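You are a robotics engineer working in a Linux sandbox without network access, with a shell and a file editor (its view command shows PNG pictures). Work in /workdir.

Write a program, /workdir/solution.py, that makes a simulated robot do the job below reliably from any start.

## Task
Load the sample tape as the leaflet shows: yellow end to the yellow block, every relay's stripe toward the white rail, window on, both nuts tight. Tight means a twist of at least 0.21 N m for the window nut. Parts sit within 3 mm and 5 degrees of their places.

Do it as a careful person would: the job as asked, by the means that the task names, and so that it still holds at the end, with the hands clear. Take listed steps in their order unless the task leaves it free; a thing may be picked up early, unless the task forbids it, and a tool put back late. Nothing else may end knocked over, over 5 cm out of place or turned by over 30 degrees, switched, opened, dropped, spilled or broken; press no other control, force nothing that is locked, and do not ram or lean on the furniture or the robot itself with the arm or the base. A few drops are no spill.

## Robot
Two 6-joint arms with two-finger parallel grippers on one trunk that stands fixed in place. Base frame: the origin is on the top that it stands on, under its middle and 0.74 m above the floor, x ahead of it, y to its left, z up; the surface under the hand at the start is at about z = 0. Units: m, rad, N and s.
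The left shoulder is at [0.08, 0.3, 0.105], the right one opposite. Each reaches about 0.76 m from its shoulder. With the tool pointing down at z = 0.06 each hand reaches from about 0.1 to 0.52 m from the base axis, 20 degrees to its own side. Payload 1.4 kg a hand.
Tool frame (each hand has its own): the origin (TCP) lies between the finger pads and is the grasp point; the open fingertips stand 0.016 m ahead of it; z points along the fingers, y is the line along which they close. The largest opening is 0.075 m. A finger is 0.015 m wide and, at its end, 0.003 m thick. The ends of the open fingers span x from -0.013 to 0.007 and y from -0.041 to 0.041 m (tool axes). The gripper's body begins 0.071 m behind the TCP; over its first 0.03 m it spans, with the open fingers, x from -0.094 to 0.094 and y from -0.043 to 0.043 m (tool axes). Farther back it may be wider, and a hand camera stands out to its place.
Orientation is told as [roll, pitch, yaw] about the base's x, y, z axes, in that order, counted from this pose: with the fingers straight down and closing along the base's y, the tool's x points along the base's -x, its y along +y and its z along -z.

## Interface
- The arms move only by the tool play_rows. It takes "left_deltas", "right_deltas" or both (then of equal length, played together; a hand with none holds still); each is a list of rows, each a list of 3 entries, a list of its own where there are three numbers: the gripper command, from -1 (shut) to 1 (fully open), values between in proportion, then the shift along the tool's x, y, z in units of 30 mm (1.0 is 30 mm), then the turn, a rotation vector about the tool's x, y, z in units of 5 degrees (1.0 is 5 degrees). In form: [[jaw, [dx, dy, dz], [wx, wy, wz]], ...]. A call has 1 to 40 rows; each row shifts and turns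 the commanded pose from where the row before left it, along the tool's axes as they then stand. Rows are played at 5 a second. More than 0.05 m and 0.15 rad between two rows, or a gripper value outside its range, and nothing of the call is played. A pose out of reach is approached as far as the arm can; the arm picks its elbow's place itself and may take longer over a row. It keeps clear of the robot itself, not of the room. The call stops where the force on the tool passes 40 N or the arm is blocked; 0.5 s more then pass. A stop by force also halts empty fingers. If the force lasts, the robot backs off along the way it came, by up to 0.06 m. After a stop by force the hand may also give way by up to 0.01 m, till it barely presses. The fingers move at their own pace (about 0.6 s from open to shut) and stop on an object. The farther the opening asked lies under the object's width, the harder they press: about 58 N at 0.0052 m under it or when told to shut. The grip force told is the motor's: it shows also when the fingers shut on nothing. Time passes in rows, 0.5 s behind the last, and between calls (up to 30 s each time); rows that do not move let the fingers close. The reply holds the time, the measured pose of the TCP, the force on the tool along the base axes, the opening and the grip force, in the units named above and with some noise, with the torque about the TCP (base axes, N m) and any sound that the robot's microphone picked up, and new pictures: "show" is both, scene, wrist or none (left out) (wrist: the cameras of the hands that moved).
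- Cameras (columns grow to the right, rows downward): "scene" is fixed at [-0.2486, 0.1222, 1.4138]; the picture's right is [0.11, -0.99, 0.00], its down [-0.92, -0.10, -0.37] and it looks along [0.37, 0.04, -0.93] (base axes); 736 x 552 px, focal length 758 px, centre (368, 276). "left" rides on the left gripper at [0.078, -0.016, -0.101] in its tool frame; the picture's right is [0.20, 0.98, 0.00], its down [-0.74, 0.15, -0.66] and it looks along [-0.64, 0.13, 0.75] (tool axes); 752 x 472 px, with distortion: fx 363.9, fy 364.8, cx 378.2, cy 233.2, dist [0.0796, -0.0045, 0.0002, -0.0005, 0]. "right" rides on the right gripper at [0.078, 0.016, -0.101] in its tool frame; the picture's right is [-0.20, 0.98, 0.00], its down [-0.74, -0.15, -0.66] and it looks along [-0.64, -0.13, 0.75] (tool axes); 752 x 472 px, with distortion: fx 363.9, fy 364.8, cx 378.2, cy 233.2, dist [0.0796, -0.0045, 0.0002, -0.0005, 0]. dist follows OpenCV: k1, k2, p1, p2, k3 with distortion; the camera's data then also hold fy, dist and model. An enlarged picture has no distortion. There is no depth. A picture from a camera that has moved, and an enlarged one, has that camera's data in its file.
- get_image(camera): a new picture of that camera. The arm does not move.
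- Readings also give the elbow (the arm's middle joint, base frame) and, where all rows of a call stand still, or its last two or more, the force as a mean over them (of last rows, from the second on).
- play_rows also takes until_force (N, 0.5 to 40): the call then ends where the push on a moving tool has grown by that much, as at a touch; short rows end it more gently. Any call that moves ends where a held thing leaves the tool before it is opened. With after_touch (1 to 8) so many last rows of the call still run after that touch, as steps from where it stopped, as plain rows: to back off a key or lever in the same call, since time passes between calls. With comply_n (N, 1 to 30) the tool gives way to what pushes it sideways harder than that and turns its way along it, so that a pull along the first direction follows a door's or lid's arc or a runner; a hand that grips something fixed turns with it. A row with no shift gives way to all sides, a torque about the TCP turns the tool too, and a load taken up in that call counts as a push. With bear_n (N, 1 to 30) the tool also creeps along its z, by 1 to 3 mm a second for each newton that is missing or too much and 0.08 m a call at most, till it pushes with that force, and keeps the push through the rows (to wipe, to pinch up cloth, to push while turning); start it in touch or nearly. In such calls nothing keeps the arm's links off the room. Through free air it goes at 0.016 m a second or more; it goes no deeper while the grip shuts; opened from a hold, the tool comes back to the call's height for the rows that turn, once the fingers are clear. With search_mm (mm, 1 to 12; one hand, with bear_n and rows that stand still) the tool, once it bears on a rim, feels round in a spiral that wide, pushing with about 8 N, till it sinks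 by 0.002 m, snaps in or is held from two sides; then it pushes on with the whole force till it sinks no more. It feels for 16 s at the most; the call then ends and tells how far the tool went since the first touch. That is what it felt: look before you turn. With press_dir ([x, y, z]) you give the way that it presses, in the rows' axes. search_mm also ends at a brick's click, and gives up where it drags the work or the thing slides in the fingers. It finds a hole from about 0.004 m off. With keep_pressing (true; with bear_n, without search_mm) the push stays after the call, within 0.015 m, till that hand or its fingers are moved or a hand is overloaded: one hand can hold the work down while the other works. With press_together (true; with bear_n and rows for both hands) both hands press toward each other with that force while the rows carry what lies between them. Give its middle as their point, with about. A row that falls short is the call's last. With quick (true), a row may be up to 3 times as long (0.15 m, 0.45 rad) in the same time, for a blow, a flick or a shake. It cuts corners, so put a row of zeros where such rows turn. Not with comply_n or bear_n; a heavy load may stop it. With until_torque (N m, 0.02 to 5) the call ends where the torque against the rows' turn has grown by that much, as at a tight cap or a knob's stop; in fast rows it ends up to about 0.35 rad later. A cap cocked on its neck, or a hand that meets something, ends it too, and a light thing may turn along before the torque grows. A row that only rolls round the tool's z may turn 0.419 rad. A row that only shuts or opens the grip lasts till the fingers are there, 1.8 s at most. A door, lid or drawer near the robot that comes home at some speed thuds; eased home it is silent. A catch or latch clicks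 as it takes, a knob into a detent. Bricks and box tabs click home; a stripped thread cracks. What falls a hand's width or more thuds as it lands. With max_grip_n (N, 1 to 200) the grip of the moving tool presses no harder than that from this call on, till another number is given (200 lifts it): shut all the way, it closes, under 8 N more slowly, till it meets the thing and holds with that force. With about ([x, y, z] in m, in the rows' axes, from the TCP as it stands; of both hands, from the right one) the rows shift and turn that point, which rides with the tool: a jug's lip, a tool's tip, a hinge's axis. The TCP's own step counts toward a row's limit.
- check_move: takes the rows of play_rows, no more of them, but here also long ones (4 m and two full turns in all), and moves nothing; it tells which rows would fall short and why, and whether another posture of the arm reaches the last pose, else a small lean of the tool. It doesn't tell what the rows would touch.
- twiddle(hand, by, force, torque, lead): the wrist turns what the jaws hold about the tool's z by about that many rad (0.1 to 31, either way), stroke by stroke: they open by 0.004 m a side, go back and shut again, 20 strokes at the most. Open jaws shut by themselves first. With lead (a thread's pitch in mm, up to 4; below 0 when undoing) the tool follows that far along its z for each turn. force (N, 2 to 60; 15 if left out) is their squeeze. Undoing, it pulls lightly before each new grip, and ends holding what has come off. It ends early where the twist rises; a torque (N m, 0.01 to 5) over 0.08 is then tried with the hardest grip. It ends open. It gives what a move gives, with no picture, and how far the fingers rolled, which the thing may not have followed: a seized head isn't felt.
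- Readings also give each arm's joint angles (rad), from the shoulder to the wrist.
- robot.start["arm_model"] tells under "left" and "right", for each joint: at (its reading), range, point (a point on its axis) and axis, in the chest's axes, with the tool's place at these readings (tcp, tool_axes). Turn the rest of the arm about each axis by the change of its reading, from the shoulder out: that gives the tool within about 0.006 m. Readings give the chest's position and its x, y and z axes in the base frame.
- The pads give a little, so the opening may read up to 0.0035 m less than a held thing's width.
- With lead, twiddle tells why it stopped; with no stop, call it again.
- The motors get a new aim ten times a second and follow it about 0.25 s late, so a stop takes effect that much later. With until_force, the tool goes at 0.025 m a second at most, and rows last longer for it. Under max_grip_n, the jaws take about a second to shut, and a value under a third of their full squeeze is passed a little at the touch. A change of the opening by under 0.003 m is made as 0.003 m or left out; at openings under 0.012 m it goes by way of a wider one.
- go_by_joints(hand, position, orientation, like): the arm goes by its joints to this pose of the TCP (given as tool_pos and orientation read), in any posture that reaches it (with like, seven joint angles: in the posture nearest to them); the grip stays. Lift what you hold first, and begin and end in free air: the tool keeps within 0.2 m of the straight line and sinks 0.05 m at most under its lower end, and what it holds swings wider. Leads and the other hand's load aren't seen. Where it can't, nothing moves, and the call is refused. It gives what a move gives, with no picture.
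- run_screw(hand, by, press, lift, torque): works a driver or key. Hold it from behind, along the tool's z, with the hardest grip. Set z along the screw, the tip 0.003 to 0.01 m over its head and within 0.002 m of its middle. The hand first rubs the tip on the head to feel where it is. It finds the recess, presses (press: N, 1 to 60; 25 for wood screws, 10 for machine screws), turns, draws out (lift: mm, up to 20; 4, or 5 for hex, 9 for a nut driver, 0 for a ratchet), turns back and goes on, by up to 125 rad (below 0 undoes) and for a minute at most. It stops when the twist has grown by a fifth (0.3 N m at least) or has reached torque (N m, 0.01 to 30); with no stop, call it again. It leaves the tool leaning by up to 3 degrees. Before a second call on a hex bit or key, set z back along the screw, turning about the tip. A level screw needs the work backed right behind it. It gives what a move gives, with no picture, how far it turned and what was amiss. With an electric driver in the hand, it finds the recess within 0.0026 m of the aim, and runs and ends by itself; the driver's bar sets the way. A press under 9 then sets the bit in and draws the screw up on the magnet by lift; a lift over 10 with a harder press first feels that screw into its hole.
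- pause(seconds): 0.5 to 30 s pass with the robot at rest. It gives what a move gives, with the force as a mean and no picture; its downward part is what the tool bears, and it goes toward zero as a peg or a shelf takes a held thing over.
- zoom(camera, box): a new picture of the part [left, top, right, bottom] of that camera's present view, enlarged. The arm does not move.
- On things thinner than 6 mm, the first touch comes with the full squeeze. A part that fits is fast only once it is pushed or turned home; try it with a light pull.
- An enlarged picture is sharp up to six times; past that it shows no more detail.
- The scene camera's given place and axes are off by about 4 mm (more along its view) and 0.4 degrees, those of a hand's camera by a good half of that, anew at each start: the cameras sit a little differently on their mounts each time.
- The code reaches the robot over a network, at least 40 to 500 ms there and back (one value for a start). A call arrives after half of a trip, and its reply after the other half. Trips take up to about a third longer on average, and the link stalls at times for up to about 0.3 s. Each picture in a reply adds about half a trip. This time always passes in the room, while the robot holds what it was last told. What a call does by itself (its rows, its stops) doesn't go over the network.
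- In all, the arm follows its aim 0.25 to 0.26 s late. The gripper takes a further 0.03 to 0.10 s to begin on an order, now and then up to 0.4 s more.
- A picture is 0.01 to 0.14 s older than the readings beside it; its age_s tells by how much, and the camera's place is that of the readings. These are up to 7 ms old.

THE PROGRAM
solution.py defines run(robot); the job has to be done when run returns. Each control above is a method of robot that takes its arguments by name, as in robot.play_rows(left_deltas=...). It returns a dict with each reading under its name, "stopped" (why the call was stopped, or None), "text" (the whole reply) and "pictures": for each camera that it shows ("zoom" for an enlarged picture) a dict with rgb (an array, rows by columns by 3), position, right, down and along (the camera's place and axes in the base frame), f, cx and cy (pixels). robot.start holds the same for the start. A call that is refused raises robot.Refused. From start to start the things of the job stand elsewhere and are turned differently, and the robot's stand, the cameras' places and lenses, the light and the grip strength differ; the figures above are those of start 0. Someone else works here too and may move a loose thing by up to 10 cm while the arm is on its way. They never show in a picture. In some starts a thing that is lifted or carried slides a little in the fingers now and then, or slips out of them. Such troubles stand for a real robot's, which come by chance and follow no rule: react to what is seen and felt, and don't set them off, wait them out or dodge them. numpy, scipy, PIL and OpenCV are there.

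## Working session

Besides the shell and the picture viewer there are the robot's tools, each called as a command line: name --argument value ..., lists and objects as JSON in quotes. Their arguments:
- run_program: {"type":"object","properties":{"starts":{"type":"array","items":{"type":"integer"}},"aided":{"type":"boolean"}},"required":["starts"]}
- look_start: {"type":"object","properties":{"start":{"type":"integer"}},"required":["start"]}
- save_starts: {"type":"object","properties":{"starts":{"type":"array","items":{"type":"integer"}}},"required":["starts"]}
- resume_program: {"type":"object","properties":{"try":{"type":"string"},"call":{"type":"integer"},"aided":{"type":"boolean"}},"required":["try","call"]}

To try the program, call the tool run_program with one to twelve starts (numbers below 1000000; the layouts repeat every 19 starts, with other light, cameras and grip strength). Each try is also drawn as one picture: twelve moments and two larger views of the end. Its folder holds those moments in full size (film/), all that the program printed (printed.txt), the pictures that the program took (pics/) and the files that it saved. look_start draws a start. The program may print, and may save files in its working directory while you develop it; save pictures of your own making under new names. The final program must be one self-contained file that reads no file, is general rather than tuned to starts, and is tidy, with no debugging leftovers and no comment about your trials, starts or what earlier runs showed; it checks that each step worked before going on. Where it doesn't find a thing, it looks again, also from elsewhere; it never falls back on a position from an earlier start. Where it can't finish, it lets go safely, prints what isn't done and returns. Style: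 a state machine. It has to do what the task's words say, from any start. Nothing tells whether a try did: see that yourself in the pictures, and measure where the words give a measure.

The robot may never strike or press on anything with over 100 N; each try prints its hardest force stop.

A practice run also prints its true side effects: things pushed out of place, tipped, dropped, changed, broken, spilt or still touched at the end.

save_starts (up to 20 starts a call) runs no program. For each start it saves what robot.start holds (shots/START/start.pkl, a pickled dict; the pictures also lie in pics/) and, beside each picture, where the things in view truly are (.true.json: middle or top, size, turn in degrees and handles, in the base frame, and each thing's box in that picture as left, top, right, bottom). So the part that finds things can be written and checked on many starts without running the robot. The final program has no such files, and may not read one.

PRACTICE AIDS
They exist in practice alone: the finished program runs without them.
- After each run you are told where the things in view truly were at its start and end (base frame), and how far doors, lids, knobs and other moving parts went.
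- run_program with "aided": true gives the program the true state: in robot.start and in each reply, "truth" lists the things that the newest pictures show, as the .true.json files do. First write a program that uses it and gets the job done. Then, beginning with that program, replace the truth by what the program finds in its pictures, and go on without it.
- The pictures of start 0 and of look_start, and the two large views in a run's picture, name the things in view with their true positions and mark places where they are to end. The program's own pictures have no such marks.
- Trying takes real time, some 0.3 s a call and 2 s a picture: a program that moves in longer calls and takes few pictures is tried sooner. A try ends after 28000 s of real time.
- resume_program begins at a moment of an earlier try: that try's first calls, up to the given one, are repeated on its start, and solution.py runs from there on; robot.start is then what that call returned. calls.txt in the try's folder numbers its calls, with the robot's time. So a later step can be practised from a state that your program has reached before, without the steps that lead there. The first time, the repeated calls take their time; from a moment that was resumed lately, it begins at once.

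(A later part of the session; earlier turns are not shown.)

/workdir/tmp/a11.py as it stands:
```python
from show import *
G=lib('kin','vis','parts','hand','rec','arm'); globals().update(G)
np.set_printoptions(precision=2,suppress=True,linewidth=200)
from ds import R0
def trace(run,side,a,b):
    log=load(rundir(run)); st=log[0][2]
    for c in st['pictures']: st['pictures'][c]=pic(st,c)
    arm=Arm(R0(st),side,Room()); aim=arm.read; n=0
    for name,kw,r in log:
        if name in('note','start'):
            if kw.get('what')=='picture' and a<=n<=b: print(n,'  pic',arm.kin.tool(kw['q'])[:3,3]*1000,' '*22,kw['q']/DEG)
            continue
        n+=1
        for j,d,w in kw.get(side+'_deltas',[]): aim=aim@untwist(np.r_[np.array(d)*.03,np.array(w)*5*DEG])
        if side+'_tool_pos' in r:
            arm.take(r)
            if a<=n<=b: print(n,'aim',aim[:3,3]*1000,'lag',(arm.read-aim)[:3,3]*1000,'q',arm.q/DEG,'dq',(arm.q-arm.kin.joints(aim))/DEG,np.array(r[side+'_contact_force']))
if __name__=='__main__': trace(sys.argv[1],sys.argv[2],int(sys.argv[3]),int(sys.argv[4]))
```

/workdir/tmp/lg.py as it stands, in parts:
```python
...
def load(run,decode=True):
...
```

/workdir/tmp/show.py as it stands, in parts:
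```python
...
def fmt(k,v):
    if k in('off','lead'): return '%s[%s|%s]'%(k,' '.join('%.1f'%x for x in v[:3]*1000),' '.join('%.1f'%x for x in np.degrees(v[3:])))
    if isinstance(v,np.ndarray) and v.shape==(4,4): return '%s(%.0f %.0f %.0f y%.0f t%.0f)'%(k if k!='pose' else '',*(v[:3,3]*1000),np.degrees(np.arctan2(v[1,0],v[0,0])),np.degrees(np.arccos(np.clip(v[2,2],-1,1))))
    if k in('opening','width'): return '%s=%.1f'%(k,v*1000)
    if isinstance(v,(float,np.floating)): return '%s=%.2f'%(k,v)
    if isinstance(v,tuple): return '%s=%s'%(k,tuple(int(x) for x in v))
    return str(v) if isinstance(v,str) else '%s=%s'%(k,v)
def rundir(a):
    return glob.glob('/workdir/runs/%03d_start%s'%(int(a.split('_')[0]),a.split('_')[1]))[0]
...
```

```bash
cd /workdir/tmp && python show.py 15_12 53 | grep -v ' jig ' | cut -c1-200; python show.py 15_10 50 | grep -v ' jig ' | cut -c1-200
```

```text
53 122s  choose
53 122s  inspect
56 129s  strip (243 470 9 y-12 t1) score=0.92 inspect
56 129s  approach
56 129s plan left choice=(0, 0, 0) cost=0.16 rest=None
58 136s  strip (244 469 9 y-12 t1) score=0.88 approach
58 136s  grasp
60 138s step off[0.5 -0.4 -9.3|0.0 0.0 -0.4]
61 139s step off[0.7 0.4 -2.2|0.0 0.0 0.0]
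62 140s step off[-0.2 -0.1 0.4|0.0 0.0 0.0]
63 142s closed opening=43.8 width=44.0 force=6.20 off[0.1 -0.1 -0.4|0.4 0.0 -0.0]
65 144s  strip (241 466 38 y-12 t1) score=0.90 held off[1.1 0.1 -2.4|0.2 -0.1 -0.2]
65 144s  bring
67 148s  strip (378 147 54 y-90 t1) score=0.94 held off[1.0 0.1 -2.4|0.4 -0.1 -0.1]
68 148s  insert
70 151s step off[-2.4 -0.4 -12.1|0.0 0.0 0.1] lead[-2.6 -0.2 -0.2|0.0 0.0 0.1]
71 152s step off[0.8 0.3 -6.3|0.0 0.0 0.1] lead[-1.8 0.2 -0.6|0.0 0.0 0.2]
72 153s step off[0.7 0.9 -5.5|0.0 0.0 -0.2] lead[-1.3 1.2 -1.2|0.0 0.0 -0.0]
73 153s  strip (324 146 42 y-90 t0) score=0.92 held off[1.0 0.1 -2.4|0.5 -0.1 -0.2]
73 153s miss off[0.9 -0.7 25.4|-0.6 -0.3 0.3]
73 153s step off[0.5 0.8 -5.4|0.0 0.0 -0.3] lead[-1.3 1.2 -1.2|0.0 0.0 -0.0]
74 154s step off[0.9 0.6 -1.9|0.0 0.0 -0.2] lead[-0.5 1.9 -0.4|0.0 0.0 -0.2]
75 155s step off[0.6 0.2 -1.9|0.0 0.0 -0.2] lead[0.0 2.2 -1.0|0.0 0.0 -0.4]
76 156s step off[-1.3 0.1 -1.7|0.0 0.0 -0.2] lead[-1.4 2.5 -3.0|0.0 0.0 -0.6]
77 156s step off[0.2 -0.1 0.6|0.0 0.0 0.1] lead[-1.3 2.5 -1.2|0.0 0.0 -0.5]
78 157s step off[0.2 -0.1 0.7|0.0 0.0 0.1] lead[-1.1 2.6 -3.2|0.0 0.0 -0.5]
79 158s step off[-0.0 -0.2 1.0|0.0 0.0 0.1] lead[-1.2 2.5 -5.0|0.0 0.0 -0.4]
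80 159s step off[0.1 0.3 2.5|0.0 0.0 0.2] lead[-1.2 3.0 -5.5|0.0 0.0 -0.3]
81 160s step off[-0.7 0.5 5.1|0.0 0.0 0.2] lead[-1.9 3.7 -4.4|0.0 0.0 -0.0]
82 160s  strip (325 145 32 y-91 t1) score=0.71 held off[0.0 0.4 -3.2|2.2 -0.3 -0.0]
82 160s miss off[1.9 0.0 15.7|-1.5 -0.7 -0.4]
   #83 play_rows stopped in row 4 (left hand): the held thing left the tool; the commanded pose is now the measured one left joints allow a turn about the tool's z of: [1.222, -3.142] | stopped in row
83 162s trouble the left arm stopped: stopped in row 4 (left hand): the held thing left the tool; the commanded pose is now the measured one
54 139s  choose
54 139s  inspect
57 152s  strip (166 72 6 y170 t4) score=0.92 inspect
57 152s  approach
57 152s plan right choice=(1, 1, 0) cost=0.19 rest=None
60 162s  strip (168 72 8 y170 t3) score=0.83 approach
60 162s  grasp
62 165s step off[-0.5 0.3 -9.1|0.0 0.0 0.2]
63 166s step off[-0.3 0.3 -3.1|0.0 0.0 0.2]
64 168s step off[-0.1 0.2 -0.2|0.0 0.0 0.1]
65 170s closed opening=43.6 width=44.0 force=11.10 off[0.2 0.2 0.2|0.8 0.1 -0.1]
67 172s  strip (168 69 35 y171 t3) score=0.80 held off[-0.7 0.0 -3.1|0.7 0.2 -0.1]
67 172s  bring
   #68 play_rows stopped in row 5 (right hand): the held thing left the tool; the commanded pose is now the measured one right joints allow a turn about the tool's z of: [0.873, -3.316] | stopped in r
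68 176s trouble the right arm stopped: stopped in row 5 (right hand): the held thing left the tool; the commanded pose is now the measured one
```

```bash
cd /workdir/tmp && python show.py 15_0 57 | grep -v ' jig ' | grep -v -E 'inspect|approach|choose|after|release|grasp' | cut -c1-130
```

```text
59 136s step off[0.6 -0.9 -9.3|0.0 0.0 0.1]
60 137s step off[0.5 -0.5 -2.3|0.0 0.0 0.1]
61 138s step off[-0.2 -0.2 -0.9|0.0 0.0 0.2]
62 141s closed opening=43.7 width=44.0 force=6.90 off[0.2 -0.1 0.8|0.7 0.3 -0.3]
64 142s  strip (195 505 37 y-171 t3) score=0.87 held off[1.1 0.1 -0.1|0.5 0.1 -0.5]
64 142s  bring
66 148s  strip (240 243 54 y-89 t0) score=0.83 held off[1.0 0.1 -0.1|0.3 0.5 -0.6]
67 148s  insert
69 151s step off[-1.0 -0.1 -14.5|0.0 0.0 0.1] lead[-1.2 -0.1 -2.5|0.0 0.0 0.1]
70 152s step off[0.9 -0.2 -7.3|0.0 0.0 0.1] lead[-0.4 -0.2 -2.5|0.0 0.0 0.3]
71 152s step off[-0.5 0.8 -5.0|0.0 0.0 0.3] lead[-1.0 0.6 -2.4|0.0 0.0 0.6]
72 152s  strip (289 243 41 y-90 t1) score=0.85 held off[1.0 0.1 -0.0|0.2 0.3 -0.6]
72 152s miss off[0.5 0.8 24.9|0.6 0.6 -0.3]
72 152s step off[-0.5 0.7 -4.9|0.0 0.0 0.3] lead[-1.0 0.6 -2.4|0.0 0.0 0.6]
73 154s step off[1.3 -0.4 -1.1|0.0 0.0 0.1] lead[0.2 0.2 -1.0|0.0 0.0 0.6]
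74 154s step off[1.0 -0.2 -0.6|0.0 0.0 0.1] lead[1.1 -0.0 -0.9|0.0 0.0 0.7]
75 155s step off[0.4 0.1 -0.1|0.0 0.0 0.1] lead[1.4 0.1 -0.8|0.0 0.0 0.8]
76 156s step off[-0.3 -0.1 1.0|0.0 0.0 -0.0] lead[1.1 -0.0 -1.7|0.0 0.0 0.8]
77 157s step off[-0.1 0.1 1.8|0.0 0.0 -0.0] lead[0.9 0.1 -2.8|0.0 0.0 0.8]
78 158s step off[-0.6 -0.8 4.4|0.0 0.0 -0.1] lead[0.3 -0.8 -2.2|0.0 0.0 0.6]
79 158s  strip (288 244 31 y-89 t1) score=0.84 held off[0.9 0.1 -0.2|0.0 1.1 -0.6]
79 158s miss off[-0.7 0.5 15.7|0.1 -0.3 0.1]
81 159s  strip (288 243 16 y-89 t0) score=0.88 held off[0.9 0.0 -0.2|-0.2 1.1 -0.5]
81 159s miss off[-0.2 0.4 0.8|-0.1 0.2 0.3]
86 164s plan left choice=(0, 1, 0) cost=0.44 rest=None
90 170s step off[0.0 0.4 -9.3|0.0 0.0 0.1]
91 171s step off[0.3 -0.9 -3.8|0.0 0.0 -0.1]
92 172s step off[-0.8 -0.1 0.3|0.0 0.0 0.0]
93 174s closed opening=15.4 width=15.0 force=17.30 off[0.0 0.8 -0.3|-0.8 0.3 -0.0]
95 176s  relay (448 244 33 y5 t2) score=0.79 held off[-0.9 -0.3 -1.6|-0.6 -0.2 0.1]
95 176s  bring
97 180s  relay (338 327 61 y-90 t0) score=0.79 held off[-1.1 -0.2 -1.3|-0.6 -0.3 -0.1]
98 180s  strip (288 244 15 y-89 t0) score=0.87 pockets off[0.8 0.6 16.0|-0.0 0.0 0.2]
98 180s  insert
100 183s step off[-3.3 1.8 -13.3|0.0 0.0 0.4] lead[-3.4 1.6 -1.3|0.0 0.0 0.4]
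101 184s step off[1.2 0.6 -4.5|0.0 0.0 0.1] lead[-2.3 2.2 0.8|0.0 0.0 0.5]
102 184s  relay (285 327 50 y-89 t1) score=0.85 held off[-1.0 -0.2 -1.4|-0.6 0.1 -0.1]
102 184s  strip (288 244 15 y-89 t0) score=0.85 pockets off[0.8 0.9 16.0|-0.0 0.0 0.2]
102 184s miss off[0.7 -1.8 25.0|-0.8 -0.0 -0.2]
102 184s step off[1.5 0.8 -4.5|0.0 0.0 0.2] lead[-2.3 2.2 0.8|0.0 0.0 0.5]
103 185s step off[0.6 0.1 -1.8|0.0 0.0 0.0] lead[-1.7 2.3 1.3|0.0 0.0 0.5]
104 186s step off[-0.5 -0.9 -0.6|0.0 0.0 -0.1] lead[-2.3 1.5 0.5|0.0 0.0 0.4]
105 187s step off[0.0 -0.8 -0.2|0.0 0.0 -0.1] lead[-2.3 0.7 0.4|0.0 0.0 0.3]
106 188s step off[0.6 -0.2 1.9|0.0 0.0 0.0] lead[-1.7 0.6 0.5|0.0 0.0 0.4]
107 188s step off[-0.3 0.1 3.0|0.0 0.0 0.1] lead[-2.1 0.7 -0.4|0.0 0.0 0.5]
108 189s step off[-0.1 0.2 3.8|0.0 0.0 0.1] lead[-2.2 1.0 -0.7|0.0 0.0 0.7]
109 189s  relay (285 327 44 y-89 t1) score=0.79 held off[0.0 -0.7 -3.0|-0.7 1.2 -0.3]
109 189s  strip (288 243 15 y-89 t0) score=0.80 pockets off[0.9 0.9 16.1|0.0 0.0 0.2]
109 189s miss off[-0.7 -1.1 18.5|-1.0 0.1 0.3]
111 191s step off[-2.2 -0.2 -13.8|0.0 0.0 -0.0] lead[-2.2 -0.2 -1.8|0.0 0.0 -0.0]
112 192s step off[1.0 0.3 -5.9|0.0 0.0 -0.0] lead[-1.2 0.0 -0.8|0.0 0.0 -0.0]
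113 192s  relay (286 327 51 y-89 t1) score=0.85 held off[-0.6 -0.4 -2.0|-0.6 0.3 -0.0]
113 192s  strip (287 243 15 y-89 t0) score=0.86 pockets off[0.8 0.2 16.1|0.0 0.0 0.4]
113 192s miss off[0.2 0.7 25.4|0.9 0.2 -0.4]
113 192s step off[-0.5 0.3 -4.9|0.0 0.0 0.4] lead[-1.2 0.0 -0.8|0.0 0.0 -0.0]
114 194s step off[0.4 0.6 -2.5|0.0 0.0 0.4] lead[-0.9 0.6 -0.7|0.0 0.0 0.4]
115 194s step off[-0.5 0.2 -1.2|0.0 0.0 0.1] lead[-1.5 0.8 -1.5|0.0 0.0 0.5]
116 195s step off[0.2 -0.2 -0.1|0.0 0.0 0.0] lead[-1.4 0.6 -2.3|0.0 0.0 0.5]
117 196s step off[-0.3 -0.0 1.6|0.0 0.0 0.0] lead[-1.8 0.6 -2.6|0.0 0.0 0.6]
118 197s step off[-0.6 -0.1 3.1|0.0 0.0 0.0] lead[-2.5 0.5 -3.0|0.0 0.0 0.6]
119 197s  relay (285 326 44 y-88 t1) score=0.80 held off[0.2 -0.8 -3.4|-0.6 1.5 -0.3]
119 197s  strip (288 244 15 y-89 t0) score=0.84 pockets off[0.8 0.7 16.1|-0.0 0.0 0.2]
119 197s miss off[0.8 -1.2 18.6|-0.8 0.2 0.2]
121 199s step off[-2.5 1.4 -12.8|0.0 0.0 0.2] lead[-2.6 1.3 -0.8|0.0 0.0 0.2]
122 200s step off[0.8 0.4 -5.9|0.0 0.0 0.1] lead[-1.9 1.6 -0.3|0.0 0.0 0.2]
123 200s  relay (287 327 50 y-89 t1) score=0.84 held off[-0.7 -0.4 -1.9|-0.6 0.3 -0.1]
123 200s  strip (288 244 15 y-89 t0) score=0.88 pockets off[0.7 0.4 16.2|-0.0 0.0 0.3]
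123 200s miss off[0.2 0.8 25.0|1.0 0.2 -0.3]
123 200s step off[-0.6 0.3 -4.5|0.0 0.0 0.3] lead[-1.9 1.6 -0.3|0.0 0.0 0.2]
124 201s step off[0.2 0.0 -3.3|0.0 0.0 0.3] lead[-1.7 1.7 -1.3|0.0 0.0 0.6]
125 202s step off[-0.7 -0.9 -2.6|0.0 0.0 0.0] lead[-2.5 0.7 -2.5|0.0 0.0 0.6]
126 203s step off[1.0 -0.6 -0.9|0.0 0.0 0.0] lead[-1.6 0.2 -1.3|0.0 0.0 0.6]
127 204s step off[0.6 -0.2 -0.8|0.0 0.0 0.1] lead[-1.0 0.0 -1.6|0.0 0.0 0.8]
128 204s step off[-0.1 0.3 0.3|0.0 0.0 -0.1] lead[-1.2 0.3 -2.5|0.0 0.0 0.7]
129 205s step off[-0.4 -0.1 1.7|0.0 0.0 -0.1] lead[-1.7 0.2 -3.1|0.0 0.0 0.6]
130 206s step off[0.1 0.6 4.5|0.0 0.0 -0.1] lead[-1.6 0.8 -2.2|0.0 0.0 0.5]
131 206s  relay (287 328 40 y-88 t2) score=0.77 held off[-1.7 -0.0 -0.3|-0.9 -1.1 -0.2]
131 206s  strip (288 243 15 y-89 t0) score=0.85 pockets off[0.7 0.1 16.2|-0.0 0.0 0.1]
131 206s miss off[-0.8 1.1 14.4|1.9 0.5 0.4]
133 207s  relay (287 328 39 y-89 t8) score=0.70 held off[-6.6 -0.1 -2.3|-1.0 7.9 0.0]
133 207s  strip (287 243 15 y-89 t0) score=0.79 pockets off[0.9 0.3 16.2|-0.0 0.0 0.2]
133 207s miss off[-0.7 1.7 13.3|-8.3 0.4 0.1]
138 213s plan left choice=(0, 2, 23) cost=0.80 rest=None
142 220s step off[0.6 -3.1 -9.2|0.0 0.0 0.3]
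143 221s step off[-0.4 -0.5 -2.9|0.0 0.0 -0.1]
144 222s step off[0.5 -0.1 -0.5|0.0 0.0 -0.1]
145 224s closed opening=23.5 width=24.0 force=16.10 off[-0.1 0.4 0.5|0.8 0.3 -0.2]
147 225s  relay (453 98 30 y103 t1) score=0.89 held off[-0.9 0.1 -2.5|0.9 0.6 -0.4]
147 225s  bring
149 232s  relay (238 251 62 y-90 t0) score=0.79 held off[-0.9 0.0 -2.4|0.7 0.4 -0.3]
150 232s  strip (288 244 16 y-89 t1) score=0.91 pockets off[0.6 0.3 16.1|-0.0 0.0 0.3]
150 232s  insert
152 235s step off[-1.9 3.6 -14.7|0.0 0.0 0.3] lead[-2.3 3.5 -2.8|0.0 0.0 0.3]
153 236s step off[0.8 -0.1 -5.2|0.0 0.0 0.2] lead[-1.8 3.4 -0.7|0.0 0.0 0.5]
154 236s  relay (287 257 51 y-89 t1) score=0.84 held off[-1.1 0.1 -2.0|1.1 0.7 -0.2]
154 236s  strip (288 244 16 y-89 t1) score=0.80 pockets off[0.6 0.6 16.1|-0.0 0.0 0.3]
154 236s miss off[-0.2 -1.0 25.3|0.7 -0.7 -0.3]
154 236s step off[1.2 -0.4 -4.8|0.0 0.0 0.3] lead[-1.8 3.4 -0.7|0.0 0.0 0.5]
155 237s step off[0.7 -0.8 -2.3|0.0 0.0 -0.2] lead[-1.3 2.6 -0.6|0.0 0.0 0.3]
156 238s step off[0.5 -0.3 -2.3|0.0 0.0 -0.0] lead[-1.1 2.3 -1.1|0.0 0.0 0.3]
157 239s step off[-0.4 0.6 -1.8|0.0 0.0 -0.1] lead[-1.7 2.9 -2.7|0.0 0.0 0.2]
158 240s step off[-0.1 -0.3 -0.2|0.0 0.0 -0.2] lead[-2.0 2.5 -3.1|0.0 0.0 -0.0]
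159 240s step off[0.4 -0.2 2.4|0.0 0.0 0.1] lead[-1.8 2.4 -2.6|0.0 0.0 0.1]
160 241s step off[0.2 -0.6 3.7|0.0 0.0 0.0] lead[-1.7 1.8 -2.9|0.0 0.0 0.1]
161 241s  relay (288 256 44 y-89 t1) score=0.88 held off[-0.1 -0.1 -3.5|0.9 0.0 -0.1]
161 241s  strip (288 244 16 y-89 t1) score=0.77 pockets off[0.7 0.7 16.1|-0.0 0.0 0.3]
161 241s miss off[0.2 0.2 18.0|0.4 0.4 0.0]
163 242s  relay (288 258 38 y-89 t2) score=0.68 held off[-1.5 0.1 -1.3|1.0 -1.0 0.2]
163 242s  strip (288 244 16 y-89 t1) score=0.82 pockets off[0.6 0.7 16.0|-0.0 0.0 0.3]
163 242s miss off[-1.8 -0.0 12.1|0.5 1.2 -0.3]
168 248s plan left choice=(0, 0, 23) cost=1.18 rest=None
172 256s step off[1.6 -3.5 -8.7|0.0 0.0 0.3]
173 257s step off[-2.1 1.0 -5.9|0.0 0.0 0.1]
174 258s step off[-2.7 1.3 -1.9|0.0 0.0 -0.2]
175 258s step off[0.7 -1.5 2.7|0.0 0.0 -0.4]
176 259s step off[1.4 -0.8 2.6|0.0 0.0 -0.3]
177 261s closed opening=23.5 width=24.0 force=15.70 off[-1.9 -2.0 -1.4|0.4 0.0 0.2]
179 262s  relay (213 76 46 y-4 t31) score=0.85 held off[-0.6 -0.4 -4.4|-0.3 2.0 0.1]
179 262s  bring
181 267s  relay (340 156 63 y-89 t2) score=0.92 held off[-2.0 0.0 -2.2|-0.1 0.4 -0.0]
182 267s  strip (286 245 17 y-88 t0) score=0.76 pockets off[0.5 -0.0 16.0|-0.0 0.0 0.1]
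182 267s  insert
184 270s step off[1.0 1.4 -10.4|0.0 0.0 0.3] lead[1.1 1.5 1.6|0.0 0.0 0.3]
185 271s step off[0.4 0.0 -6.8|0.0 0.0 0.1] lead[1.4 1.5 -0.0|0.0 0.0 0.4]
186 272s step off[-0.1 0.5 -6.0|0.0 0.0 0.1] lead[1.3 2.0 -1.0|0.0 0.0 0.4]
187 273s step off[-0.3 0.4 -5.5|0.0 0.0 0.1] lead[0.9 2.5 -1.5|0.0 0.0 0.5]
188 273s  relay (289 161 53 y-89 t1) score=0.93 held off[-1.7 0.0 -2.6|0.3 0.3 0.2]
188 273s  strip (286 245 17 y-89 t0) score=0.70 pockets off[0.8 -0.1 16.0|-0.0 0.0 0.1]
188 273s miss off[0.2 0.7 26.4|-0.2 -0.4 -0.3]
188 273s step off[-0.8 0.1 -5.9|0.0 0.0 0.3] lead[0.9 2.5 -1.5|0.0 0.0 0.5]
189 274s step off[-0.2 -0.8 -2.2|0.0 0.0 -0.0] lead[0.7 1.7 -0.8|0.0 0.0 0.5]
190 274s step off[0.1 -0.0 -0.5|0.0 0.0 0.1] lead[0.8 1.7 -1.2|0.0 0.0 0.5]
191 275s step off[-1.0 0.3 0.8|0.0 0.0 -0.1] lead[-0.3 2.0 -1.9|0.0 0.0 0.4]
192 276s step off[0.2 -0.2 2.0|0.0 0.0 -0.1] lead[-0.1 1.8 -1.1|0.0 0.0 0.3]
193 277s step off[0.6 -0.3 3.0|0.0 0.0 0.0] lead[0.4 1.5 -2.1|0.0 0.0 0.3]
194 277s  relay (287 161 44 y-89 t1) score=0.92 held off[-2.0 0.1 -2.3|0.3 -0.1 0.2]
194 277s  strip (285 245 17 y-89 t0) score=0.74 pockets off[0.7 -0.1 16.0|-0.0 0.0 0.0]
194 277s miss off[-0.4 0.2 17.3|0.2 -0.6 -0.1]
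196 278s  relay (288 160 41 y-89 t0) score=0.76 held off[-2.1 0.2 -2.1|0.5 0.2 0.2]
196 278s  strip (285 245 17 y-89 t0) score=0.72 pockets off[0.7 -0.1 15.9|-0.0 0.0 0.1]
196 278s miss off[0.7 0.5 14.5|0.2 -0.4 -0.1]
201 284s plan left choice=(0, 2, 23) cost=0.16 rest=None
205 295s step off[-0.1 2.7 -8.9|0.0 0.0 0.3]
206 296s step off[-0.1 2.3 -2.9|0.0 0.0 0.3]
207 297s step off[0.2 0.5 -0.2|0.0 0.0 -0.3]
208 298s closed opening=21.1 width=22.0 force=27.00 off[-0.4 0.0 0.4|0.0 1.0 0.3]
210 300s  window (261 608 34 y6 t2) score=0.74 held off[-0.5 0.1 -1.7|0.2 1.2 0.4]
210 300s  bring
212 304s  window (335 247 71 y-88 t1) score=0.78 held off[-0.6 0.1 -1.5|0.1 1.2 0.4]
213 304s  insert
215 308s step off[1.3 1.4 -11.2|0.0 0.0 0.2] lead[1.3 1.4 0.7|0.0 0.0 0.2]
216 309s step off[0.1 0.7 -6.9|0.0 0.0 0.1] lead[1.4 2.1 -0.6|0.0 0.0 0.3]
217 309s step off[0.7 0.5 -4.5|0.0 0.0 0.1] lead[2.1 2.6 -0.2|0.0 0.0 0.4]
218 309s  window (285 243 63 y-89 t0) score=0.76 held off[-0.7 0.1 -1.4|0.1 1.2 0.5]
218 309s miss off[1.6 -1.3 25.6|-0.3 -0.1 -0.3]
218 309s step off[1.1 1.6 -4.6|0.0 0.0 0.3] lead[2.1 2.6 -0.2|0.0 0.0 0.4]
219 310s step off[-0.2 0.5 -3.2|0.0 0.0 0.2] lead[1.8 3.1 -1.2|0.0 0.0 0.5]
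220 311s step off[-0.5 -1.2 -1.8|0.0 0.0 -0.3] lead[1.2 1.9 -1.8|0.0 0.0 0.2]
221 312s step off[0.2 -1.1 -0.4|0.0 0.0 -0.0] lead[1.3 0.8 -0.9|0.0 0.0 0.2]
222 313s step off[-0.0 -0.7 -0.3|0.0 0.0 0.1] lead[1.2 0.1 -1.4|0.0 0.0 0.3]
223 314s step off[0.8 -0.5 2.2|0.0 0.0 0.2] lead[1.9 -0.3 -0.9|0.0 0.0 0.5]
224 315s step off[0.3 -0.0 2.5|0.0 0.0 0.2] lead[2.1 -0.3 -1.1|0.0 0.0 0.7]
225 315s step off[-0.0 0.3 2.9|0.0 0.0 -0.1] lead[2.0 -0.0 -2.2|0.0 0.0 0.6]
226 316s step off[-0.2 0.5 4.0|0.0 0.0 -0.1] lead[1.7 0.5 -2.3|0.0 0.0 0.5]
227 316s  window (287 244 54 y-89 t0) score=0.77 held off[-0.7 0.1 -1.5|0.1 1.2 0.5]
227 316s miss off[-0.5 0.4 17.0|-0.2 -0.1 0.2]
229 318s  window (286 244 38 y-89 t0) score=0.69 held off[-0.5 0.1 -1.8|0.1 1.4 0.4]
229 318s miss off[-0.7 0.2 0.7|-0.3 -0.0 0.3]
234 323s plan left choice=(0, 8, 0) cost=0.33 rest=None
238 332s step off[-0.6 1.1 -10.1|0.0 0.0 0.5]
239 333s step off[0.7 0.8 -3.7|0.0 0.0 0.5]
240 334s step off[0.6 -0.7 1.7|0.0 0.0 0.1]
241 336s closed opening=28.4 width=30.0 force=16.30 off[-0.2 0.9 -1.7|0.5 -0.1 -0.1]
243 337s  nut (456 193 33 y0 t1) score=0.83 held off[1.2 -0.0 -3.1|0.4 -0.4 -0.1]
243 337s  bring
245 341s  nut (335 364 81 y90 t1) score=0.89 held off[1.4 -0.1 -3.4|0.4 -0.2 -0.1]
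246 341s  insert
248 344s step off[-0.6 2.0 -11.6|0.0 0.0 0.4] lead[-0.6 2.0 0.4|0.0 0.0 0.4]
249 346s step off[-1.3 -0.8 -7.1|0.0 0.0 -0.2] lead[-1.9 1.1 -0.9|0.0 0.0 0.3]
250 346s step off[0.6 0.0 -3.5|0.0 0.0 -0.0] lead[-1.4 1.1 0.5|0.0 0.0 0.2]
251 346s  nut (284 366 71 y91 t0) score=0.88 held off[1.2 -0.0 -3.2|0.4 -0.2 -0.1]
251 346s miss off[0.5 0.2 19.5|-0.0 0.0 0.1]
251 346s step off[0.2 -0.5 -3.5|0.0 0.0 -0.1] lead[-1.4 1.1 0.5|0.0 0.0 0.2]
252 348s step off[0.6 -0.6 -2.8|0.0 0.0 0.0] lead[-0.8 0.5 -0.8|0.0 0.0 0.3]
253 348s step off[-0.3 -0.4 -1.4|0.0 0.0 0.0] lead[-1.1 0.1 -1.4|0.0 0.0 0.3]
254 349s step off[0.3 0.2 1.1|0.0 0.0 0.1] lead[-0.8 0.3 -0.9|0.0 0.0 0.4]
255 350s step off[-0.3 0.0 1.9|0.0 0.0 0.1] lead[-1.2 0.4 -2.1|0.0 0.0 0.5]
256 351s step off[0.1 0.0 4.0|0.0 0.0 0.1] lead[-1.2 0.4 -2.0|0.0 0.0 0.7]
257 351s  nut (284 366 64 y91 t0) score=0.84 held off[1.4 -0.1 -3.4|0.4 0.1 -0.1]
257 351s miss off[-0.5 0.3 12.2|-0.1 -0.1 -0.2]
259 352s  nut (284 366 63 y91 t1) score=0.86 held off[1.4 -0.1 -3.5|0.4 0.2 -0.1]
259 352s miss off[-0.5 0.3 11.6|-0.1 -0.2 -0.1]
262 354s  tighten
262 354s stop 
```

```bash
cd /workdir/tmp && python show.py -p 15_12 58,65,73,82 2 0.9; cp a.png b.png; python a11.py 15_12 left 76 84 | grep -v pic | cut -c1-200; ls ../runs/015_start12/film
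```

```text
76 aim [ 313.54  150.8    61.34] lag [ 1.36 -2.5   2.96] q [ 36.37  13.36 103.44  63.77  88.66 -48.78] dq [-0.18  0.36 -1.23  0.77 -0.66  0.42] [ 0.9 -0.7  0.6]
77 aim [ 312.14  151.04   60.78] lag [ 1.26 -2.54  1.22] q [ 36.55  13.27 104.11  63.31  88.71 -48.89] dq [-0.14  0.54 -1.03  0.51 -0.61  0.4 ] [ 1.5 -1.1  2.9]
78 aim [ 312.27  151.09   58.71] lag [ 1.13 -2.59  3.19] q [ 36.55  13.28 104.12  63.29  88.71 -48.89] dq [-0.11  0.41 -1.33  0.94 -0.61  0.37] [ 1.3 -0.5  4.3]
79 aim [ 312.4   151.15   56.64] lag [ 1.2  -2.55  4.96] q [ 36.53  13.27 104.19  63.17  88.74 -48.91] dq [-0.1   0.27 -1.57  1.28 -0.57  0.32] [ 1.6 -1.5  5.7]
80 aim [ 312.34  151.1    54.58] lag [ 1.16 -3.    5.52] q [ 36.62  13.24 104.57  62.68  88.73 -48.93] dq [-0.02  0.12 -1.54  1.24 -0.58  0.23] [ 1.7 -1.6  5.1]
81 aim [ 312.38  151.56   53.  ] lag [ 1.92 -3.66  4.4 ] q [ 36.73  13.3  105.12  61.79  89.04 -48.88] dq [ 0.18  0.12 -1.28  0.71 -0.27  0.2 ] [ 0.  -0.6  1.6]
83 aim [ 311.81  153.38   36.91] lag [ 2.39 -2.48  7.89] q [ 36.55  13.28 108.14  58.31  89.53 -48.88] dq [-0.41  0.4  -2.49  2.43 -1.   -0.53] [-0.1  0.2  0.2]
00_0s.png
01_12s.png
02_24s.png
03_31s.png
04_52s.png
05_70s.png
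06_90s.png
07_105s.png
08_127s.png
09_136s.png
10_152s.png
11_162s.png
```

View /workdir/tmp/b.png

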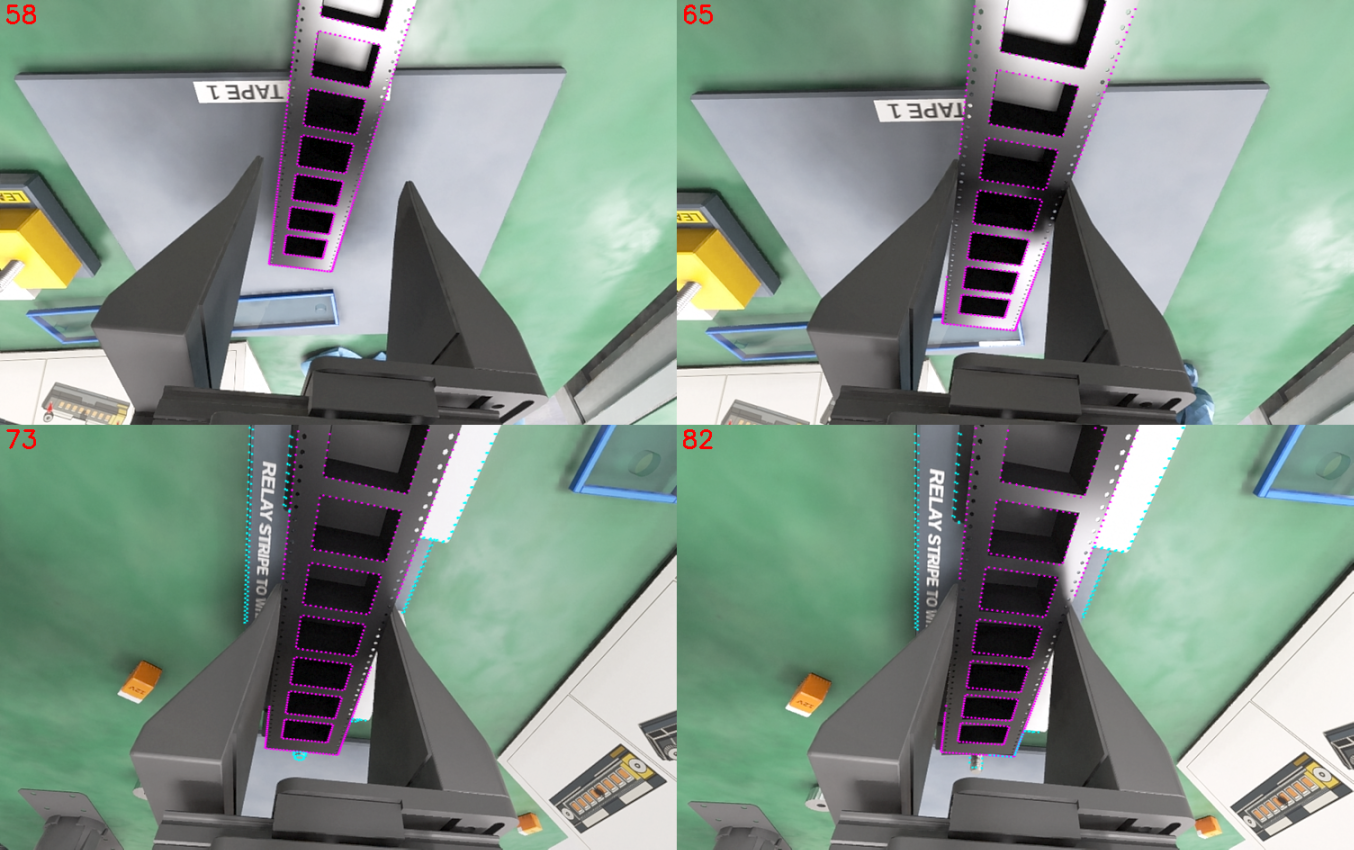

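View /workdir/runs/015_start12/film.png

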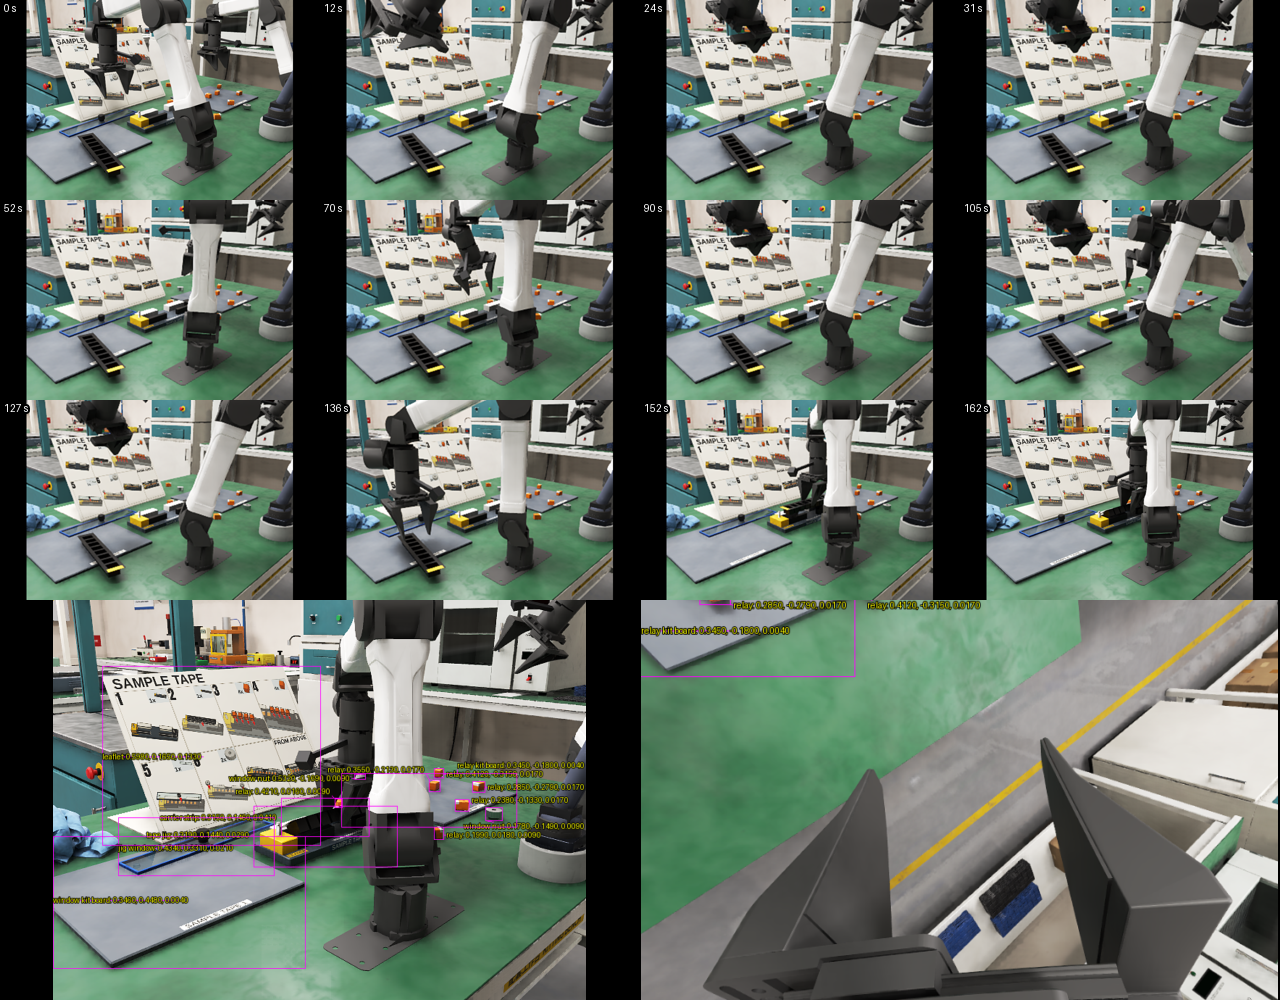

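```bash
cd /workdir/tmp && python show.py 15_12 66 83 | grep ' jig ' | cut -c1-200; python show.py -p 15_12 68,73 1 1; python - <<'E'
import cv2,numpy as np
a=cv2.imread('a.png'); print(a.shape)
t=cv2.resize(a[0:472,150:600],None,fx=1.7,fy=1.7,interpolation=cv2.INTER_CUBIC)
b=cv2.resize(a[472:,200:650],None,fx=1.7,fy=1.7,interpolation=cv2.INTER_CUBIC)
cv2.imwrite('b.png',np.hstack([t,b]))
E
```

```text
68 148s  jig (325 147 0 y-91 t1) score=0.67 wide
73 153s  jig (325 147 0 y-91 t1) score=0.61 site off[0.1 -0.2 0.1|-0.0 0.0 -0.0]
82 160s  jig (325 147 0 y-91 t1) score=0.62 site off[-0.0 -0.1 0.0|-0.0 0.0 -0.0]
(944, 752, 3)
```

View /workdir/tmp/b.png

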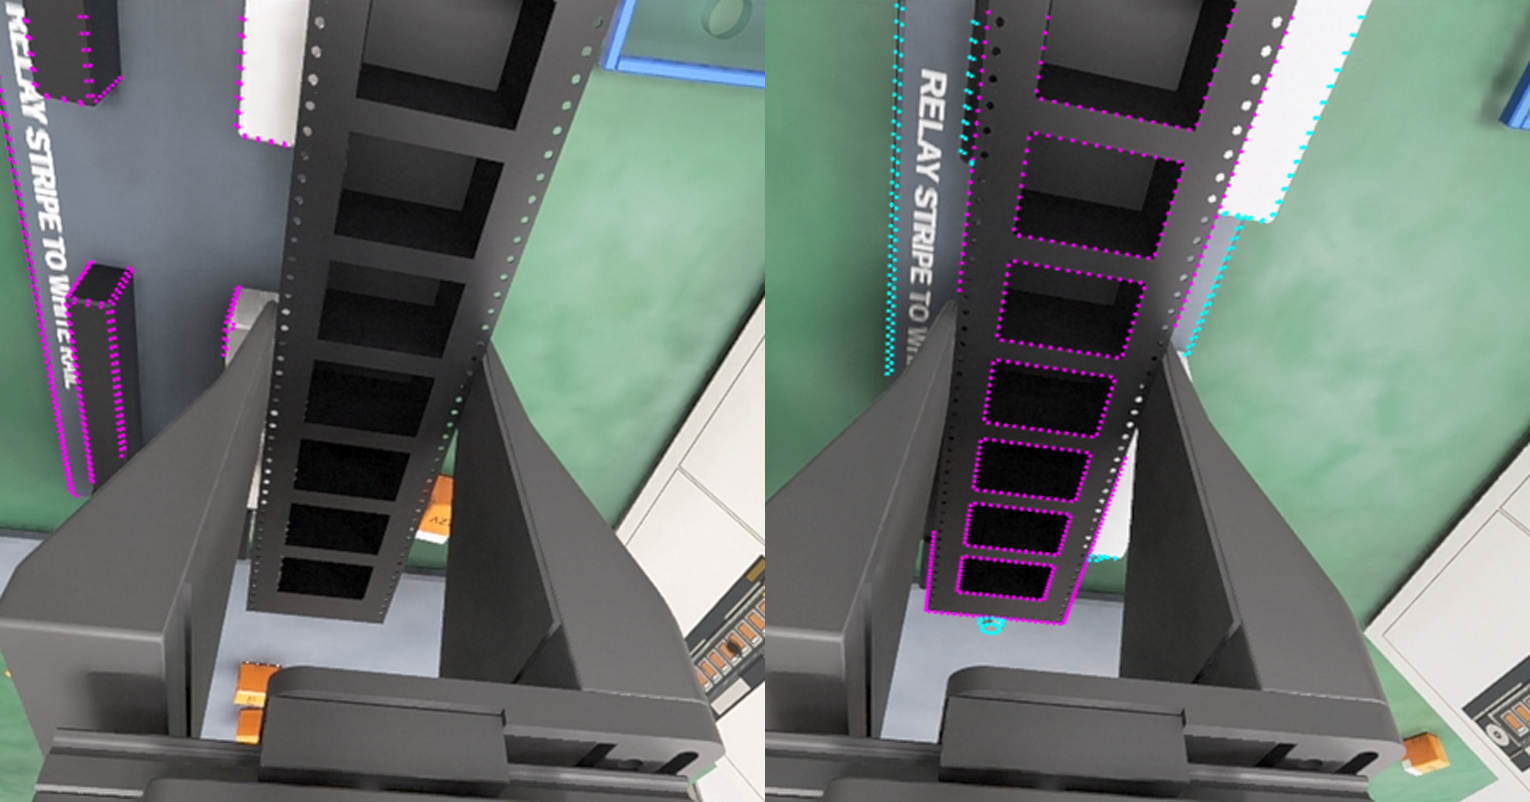

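```bash
cd /workdir/tmp && cat > tr.py <<'E'
"""true offset of the held thing against the jig, beside my estimate"""
from show import *
def rel(t,j):
    a=np.radians(j['yaw']); d=np.array(t['centre'])-np.array(j['centre']); 
    return np.array([d[0]*np.cos(a)+d[1]*np.sin(a),-d[0]*np.sin(a)+d[1]*np.cos(a),t['centre'][2]])*1000,t['yaw']-j['yaw']
if __name__=='__main__':
  n=0;T=None
  for name,kw,r in load(rundir(sys.argv[1])):
    if name not in('note','start'):
        n+=1
        if r.get('pictures'): T=r.get('truth')
        if n==int(sys.argv[2]): print(T)
    if name=='note' and kw['what']=='miss' and T:
        j=[t for t in T if t['name']=='tape jig']
        if j: print(n,fmt('off',kw['off']),[(t['name'][-5:],rel(t,j[0])) for t in T if t['name'] in('carrier strip','relay','jig window','window nut') and abs(rel(t,j[0])[0][1])<20])
E
python tr.py 15_12 73; python tr.py 14_12 0;  python tr.py 14_0 0
```

```text
[{'name': 'tape jig', 'centre': [0.319, 0.144, 0.029], 'size': [0.276, 0.09, 0.059], 'yaw': -91.0, 'tilt': 0, 'foot_top_z': [0.0, 0.059]}, {'name': 'carrier strip', 'centre': [0.318, 0.143, 0.053], 'size': [0.212, 0.044, 0.021], 'yaw': -91.0, 'tilt': 0, 'foot_top_z': [0.042, 0.064]}, {'name': 'relay', 'centre': [0.199, 0.018, 0.009], 'size': [0.016, 0.024, 0.018], 'yaw': 146.0, 'tilt': 0, 'foot_top_z': [0.0, 0.018]}, {'name': 'relay', 'centre': [0.238, -0.133, 0.017], 'size': [0.016, 0.024, 0.018], 'yaw': -53.0, 'tilt': 0, 'foot_top_z': [0.008, 0.026]}, {'name': 'relay', 'centre': [0.412, -0.315, 0.017], 'size': [0.016, 0.024, 0.018], 'yaw': -164.0, 'tilt': 0, 'foot_top_z': [0.008, 0.026]}, {'name': 'relay', 'centre': [0.285, -0.279, 0.017], 'size': [0.016, 0.024, 0.018], 'yaw': -6.0, 'tilt': 0, 'foot_top_z': [0.008, 0.026]}, {'name': 'relay', 'centre': [0.421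, 0.016, 0.009], 'size': [0.016, 0.024, 0.018], 'yaw': 169.0, 'tilt': 0, 'foot_top_z': [0.0, 0.018]}, {'name': 'relay', 'centre': [0.355, -0.147, 0.017], 'size': [0.016, 0.024, 0.018], 'yaw': -96.0, 'tilt': 0, 'foot_top_z': [0.008, 0.026]}, {'name': 'relay', 'centre': [0.355, -0.213, 0.017], 'size': [0.016, 0.024, 0.018], 'yaw': -168.0, 'tilt': 0, 'foot_top_z': [0.008, 0.026]}, {'name': 'relay', 'centre': [0.623, -0.185, 0.009], 'size': [0.016, 0.024, 0.018], 'yaw': 149.0, 'tilt': 0, 'foot_top_z': [0.0, 0.018]}, {'name': 'jig window', 'centre': [0.434, 0.331, 0.021], 'size': [0.272, 0.052, 0.025], 'yaw': -85.0, 'tilt': 0, 'foot_top_z': [0.008, 0.033]}, {'name': 'window nut', 'centre': [0.532, -0.169, 0.009], 'size': [0.029, 0.029, 0.018], 'yaw': -69.0, 'tilt': 0, 'foot_top_z': [0.0, 0.018]}, {'name': 'window nut', 'centre': [0.178, -0.149, 0.009], 'size': [0.029, 0.029, 0.018], 'yaw': -4.0, 'tilt': 0, 'foot_top_z': [0.0, 0.018]}, {'name': 'leaflet', 'centre': [0.598, 0.165, 0.133], 'size': [0.42, 0.193, 0.265], 'yaw': -87.0, 'tilt': 0, 'foot_top_z': [0.0, 0.265]}, {'name': 'window kit board', 'centre': [0.346, 0.448, 0.004], 'size': [0.28, 0.26, 0.008], 'yaw': -90.0, 'tilt': 0, 'foot_top_z': [0.0, 0.008]}, {'name': 'relay kit board', 'centre': [0.345, -0.18, 0.004], 'size': [0.28, 0.26, 0.008], 'yaw': -90.0, 'tilt': 0, 'foot_top_z': [0.0, 0.008]}]
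73 off[0.9 -0.7 25.4|-0.6 -0.3 0.3] [('strip', (array([ 1., -1., 53.]), 0.0))]
82 off[1.9 0.0 15.7|-1.5 -0.7 -0.4] [('strip', (array([ 0., -1., 45.]), 0.0))]
73 off[-0.4 0.4 26.3|-0.9 -0.1 -0.2] [('strip', (array([-1., -0., 53.]), 0.0))]
78 off[-0.6 -0.4 22.8|-0.0 0.2 0.2] [('strip', (array([ 0., -1., 49.]), 0.0))]
83 off[0.3 -0.1 24.1|0.2 0.0 0.1] [('strip', (array([-0.,  0., 51.]), 0.0))]
85 off[0.8 1.3 17.4|1.0 -3.1 -0.1] [('strip', (array([-0.,  1., 44.]), 0.0))]
88 off[-0.5 2.0 26.2|0.8 -0.9 -0.2] [('strip', (array([-1.,  2., 53.]), 0.0))]
93 off[-0.0 0.1 22.7|-0.1 0.1 0.1] [('strip', (array([-0.,  0., 49.]), 0.0))]
95 off[2.5 1.7 18.8|0.4 -0.1 -0.2] [('strip', (array([  2.,   1.,  46.]), 0.0))]
98 off[2.5 0.4 24.9|0.1 0.2 -0.1] [('strip', (array([  2.,   0.,  51.]), 0.0))]
103 off[0.3 0.3 20.8|-0.1 0.2 0.1] [('strip', (array([ 1., -1., 47.]), 0.0))]
105 off[-0.3 -0.0 12.6|0.2 0.0 -0.0] [('strip', (array([ 0., -1., 39.]), 0.0))]
107 off[0.7 0.7 0.0|0.6 -0.3 0.0] [('strip', (array([  1.,   0.,  27.]), 0.0))]
128 off[-0.4 0.5 29.5|-0.2 -0.3 -0.0] [('strip', (array([  1.,   0.,  27.]), 0.0)), ('indow', (array([-0.,  1., 79.]), 0.0))]
133 off[-0.1 -0.1 25.6|-0.1 0.1 0.1] [('strip', (array([  1.,   0.,  27.]), 0.0)), ('indow', (array([  1.,   0.,  75.]), 0.0))]
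135 off[0.1 -0.0 12.3|0.4 -0.1 0.2] [('strip', (array([  1.,   0.,  27.]), 0.0)), ('indow', (array([  1.,   0.,  62.]), 0.0))]
137 off[0.3 -0.1 0.8|0.6 0.1 0.0] [('strip', (array([  1.,   0.,  27.]), 0.0)), ('indow', (array([  1.,   0.,  50.]), 0.0))]
163 off[0.4 0.5 24.2|0.7 0.0 0.2] [('strip', (array([  1.,   0.,  27.]), 0.0)), ('indow', (array([  1.,   0.,  50.]), 0.0)), ('w nut', (array([-123. ,   -0.1,   75. ]), 176.0))]
167 off[0.1 0.2 20.5|0.5 0.1 0.0] [('strip', (array([  1.,   0.,  27.]), 0.0)), ('indow', (array([  1.,   0.,  50.]), 0.0)), ('w nut', (array([-121. ,   -0.1,   71. ]), 176.0))]
169 off[0.2 0.1 10.6|0.0 -0.1 0.0] [('strip', (array([  1.,   0.,  27.]), 0.0)), ('indow', (array([  1.,   0.,  50.]), 0.0)), ('w nut', (array([-122. ,   -0.1,   61. ]), 176.0))]
171 off[0.1 0.2 10.4|-0.1 -0.1 -0.0] [('strip', (array([  1.,   0.,  27.]), 0.0)), ('indow', (array([  1.,   0.,  50.]), 0.0)), ('w nut', (array([-122. ,   -0.1,   61. ]), 176.0))]
70 off[-0.3 -0.8 26.4|-0.9 0.3 -0.1] [('strip', (array([-0., -1., 53.]), 0.0)), ('relay', (array([420. ,  -6.7,  17. ]), 84.0)), ('indow', (array([-368.8,  -15.1,   21. ]), 95.0)), ('w nut', (array([539.7, -16.8,   9. ]), -66.0))]
75 off[-0.2 -0.7 21.9|-0.3 0.4 -0.1] [('strip', (array([-0., -1., 48.]), 0.0)), ('relay', (array([420. ,  -6.7,  17. ]), 84.0)), ('indow', (array([-368.8,  -15.1,   21. ]), 95.0)), ('w nut', (array([539.7, -16.8,   9. ]), -66.0))]
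80 off[0.3 1.0 23.7|0.3 -0.4 0.0] [('strip', (array([  0.,   1.,  50.]), 0.0)), ('relay', (array([420. ,  -6.7,  17. ]), 84.0)), ('indow', (array([-368.8,  -15.1,   21. ]), 95.0)), ('w nut', (array([539.7, -16.8,   9. ]), -66.0))]
85 off[-0.7 -0.8 24.1|0.0 0.1 0.2] [('strip', (array([-1., -1., 51.]), 0.0)), ('relay', (array([420. ,  -6.7,  17. ]), 84.0)), ('indow', (array([-368.8,  -15.1,   21. ]), 95.0)), ('w nut', (array([539.7, -16.8,   9. ]), -66.0))]
90 off[0.0 -1.3 22.6|-0.3 -0.1 0.2] [('strip', (array([-0., -1., 49.]), 0.0)), ('relay', (array([420. ,  -6.7,  17. ]), 84.0)), ('indow', (array([-368.8,  -15.1,   21. ]), 95.0)), ('w nut', (array([539.7, -16.8,   9. ]), -66.0))]
95 off[0.4 0.5 23.0|0.1 -0.1 -0.4] [('strip', (array([  1.,   1.,  49.]), -1.0)), ('relay', (array([420. ,  -6.7,  17. ]), 84.0)), ('indow', (array([-368.8,  -15.1,   21. ]), 95.0)), ('w nut', (array([539.7, -16.8,   9. ]), -66.0))]
100 off[-0.3 0.3 23.0|0.0 -0.1 -0.1] [('strip', (array([-1.,  0., 49.]), 0.0)), ('relay', (array([420. ,  -6.7,  17. ]), 84.0)), ('indow', (array([-368.8,  -15.1,   21. ]), 95.0)), ('w nut', (array([539.7, -16.8,   9. ]), -66.0))]
102 off[-0.5 1.4 18.4|1.4 0.1 -0.2] [('strip', (array([-1.,  1., 46.]), 0.0)), ('relay', (array([420. ,  -6.7,  17. ]), 84.0)), ('indow', (array([-368.8,  -15.1,   21. ]), 95.0)), ('w nut', (array([539.7, -16.8,   9. ]), -66.0))]
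105 off[-0.4 3.1 25.9|1.9 0.0 -0.0] [('strip', (array([  0.1,   3. ,  52. ]), 0.0)), ('relay', (array([420. ,  -6.7,  17. ]), 84.0)), ('indow', (array([-368.8,  -15.1,   21. ]), 95.0)), ('w nut', (array([539.7, -16.8,   9. ]), -66.0))]
110 off[0.5 -0.1 23.7|0.4 -0.2 0.1] [('strip', (array([  0.,   1.,  50.]), 0.0)), ('relay', (array([420. ,  -6.7,  17. ]), 84.0)), ('indow', (array([-368.8,  -15.1,   21. ]), 95.0)), ('w nut', (array([539.7, -16.8,   9. ]), -66.0))]
112 off[0.4 4.1 19.1|1.1 -0.2 0.0] [('strip', (array([  0.1,   4. ,  46. ]), 0.0)), ('relay', (array([420. ,  -6.7,  17. ]), 84.0)), ('indow', (array([-368.8,  -15.1,   21. ]), 95.0)), ('w nut', (array([539.7, -16.8,   9. ]), -66.0))]
115 off[0.5 3.6 25.0|1.0 -0.1 0.1] [('strip', (array([  0.1,   3. ,  52. ]), 0.0)), ('relay', (array([420. ,  -6.7,  17. ]), 84.0)), ('indow', (array([-368.8,  -15.1,   21. ]), 95.0)), ('w nut', (array([539.7, -16.8,   9. ]), -66.0))]
```

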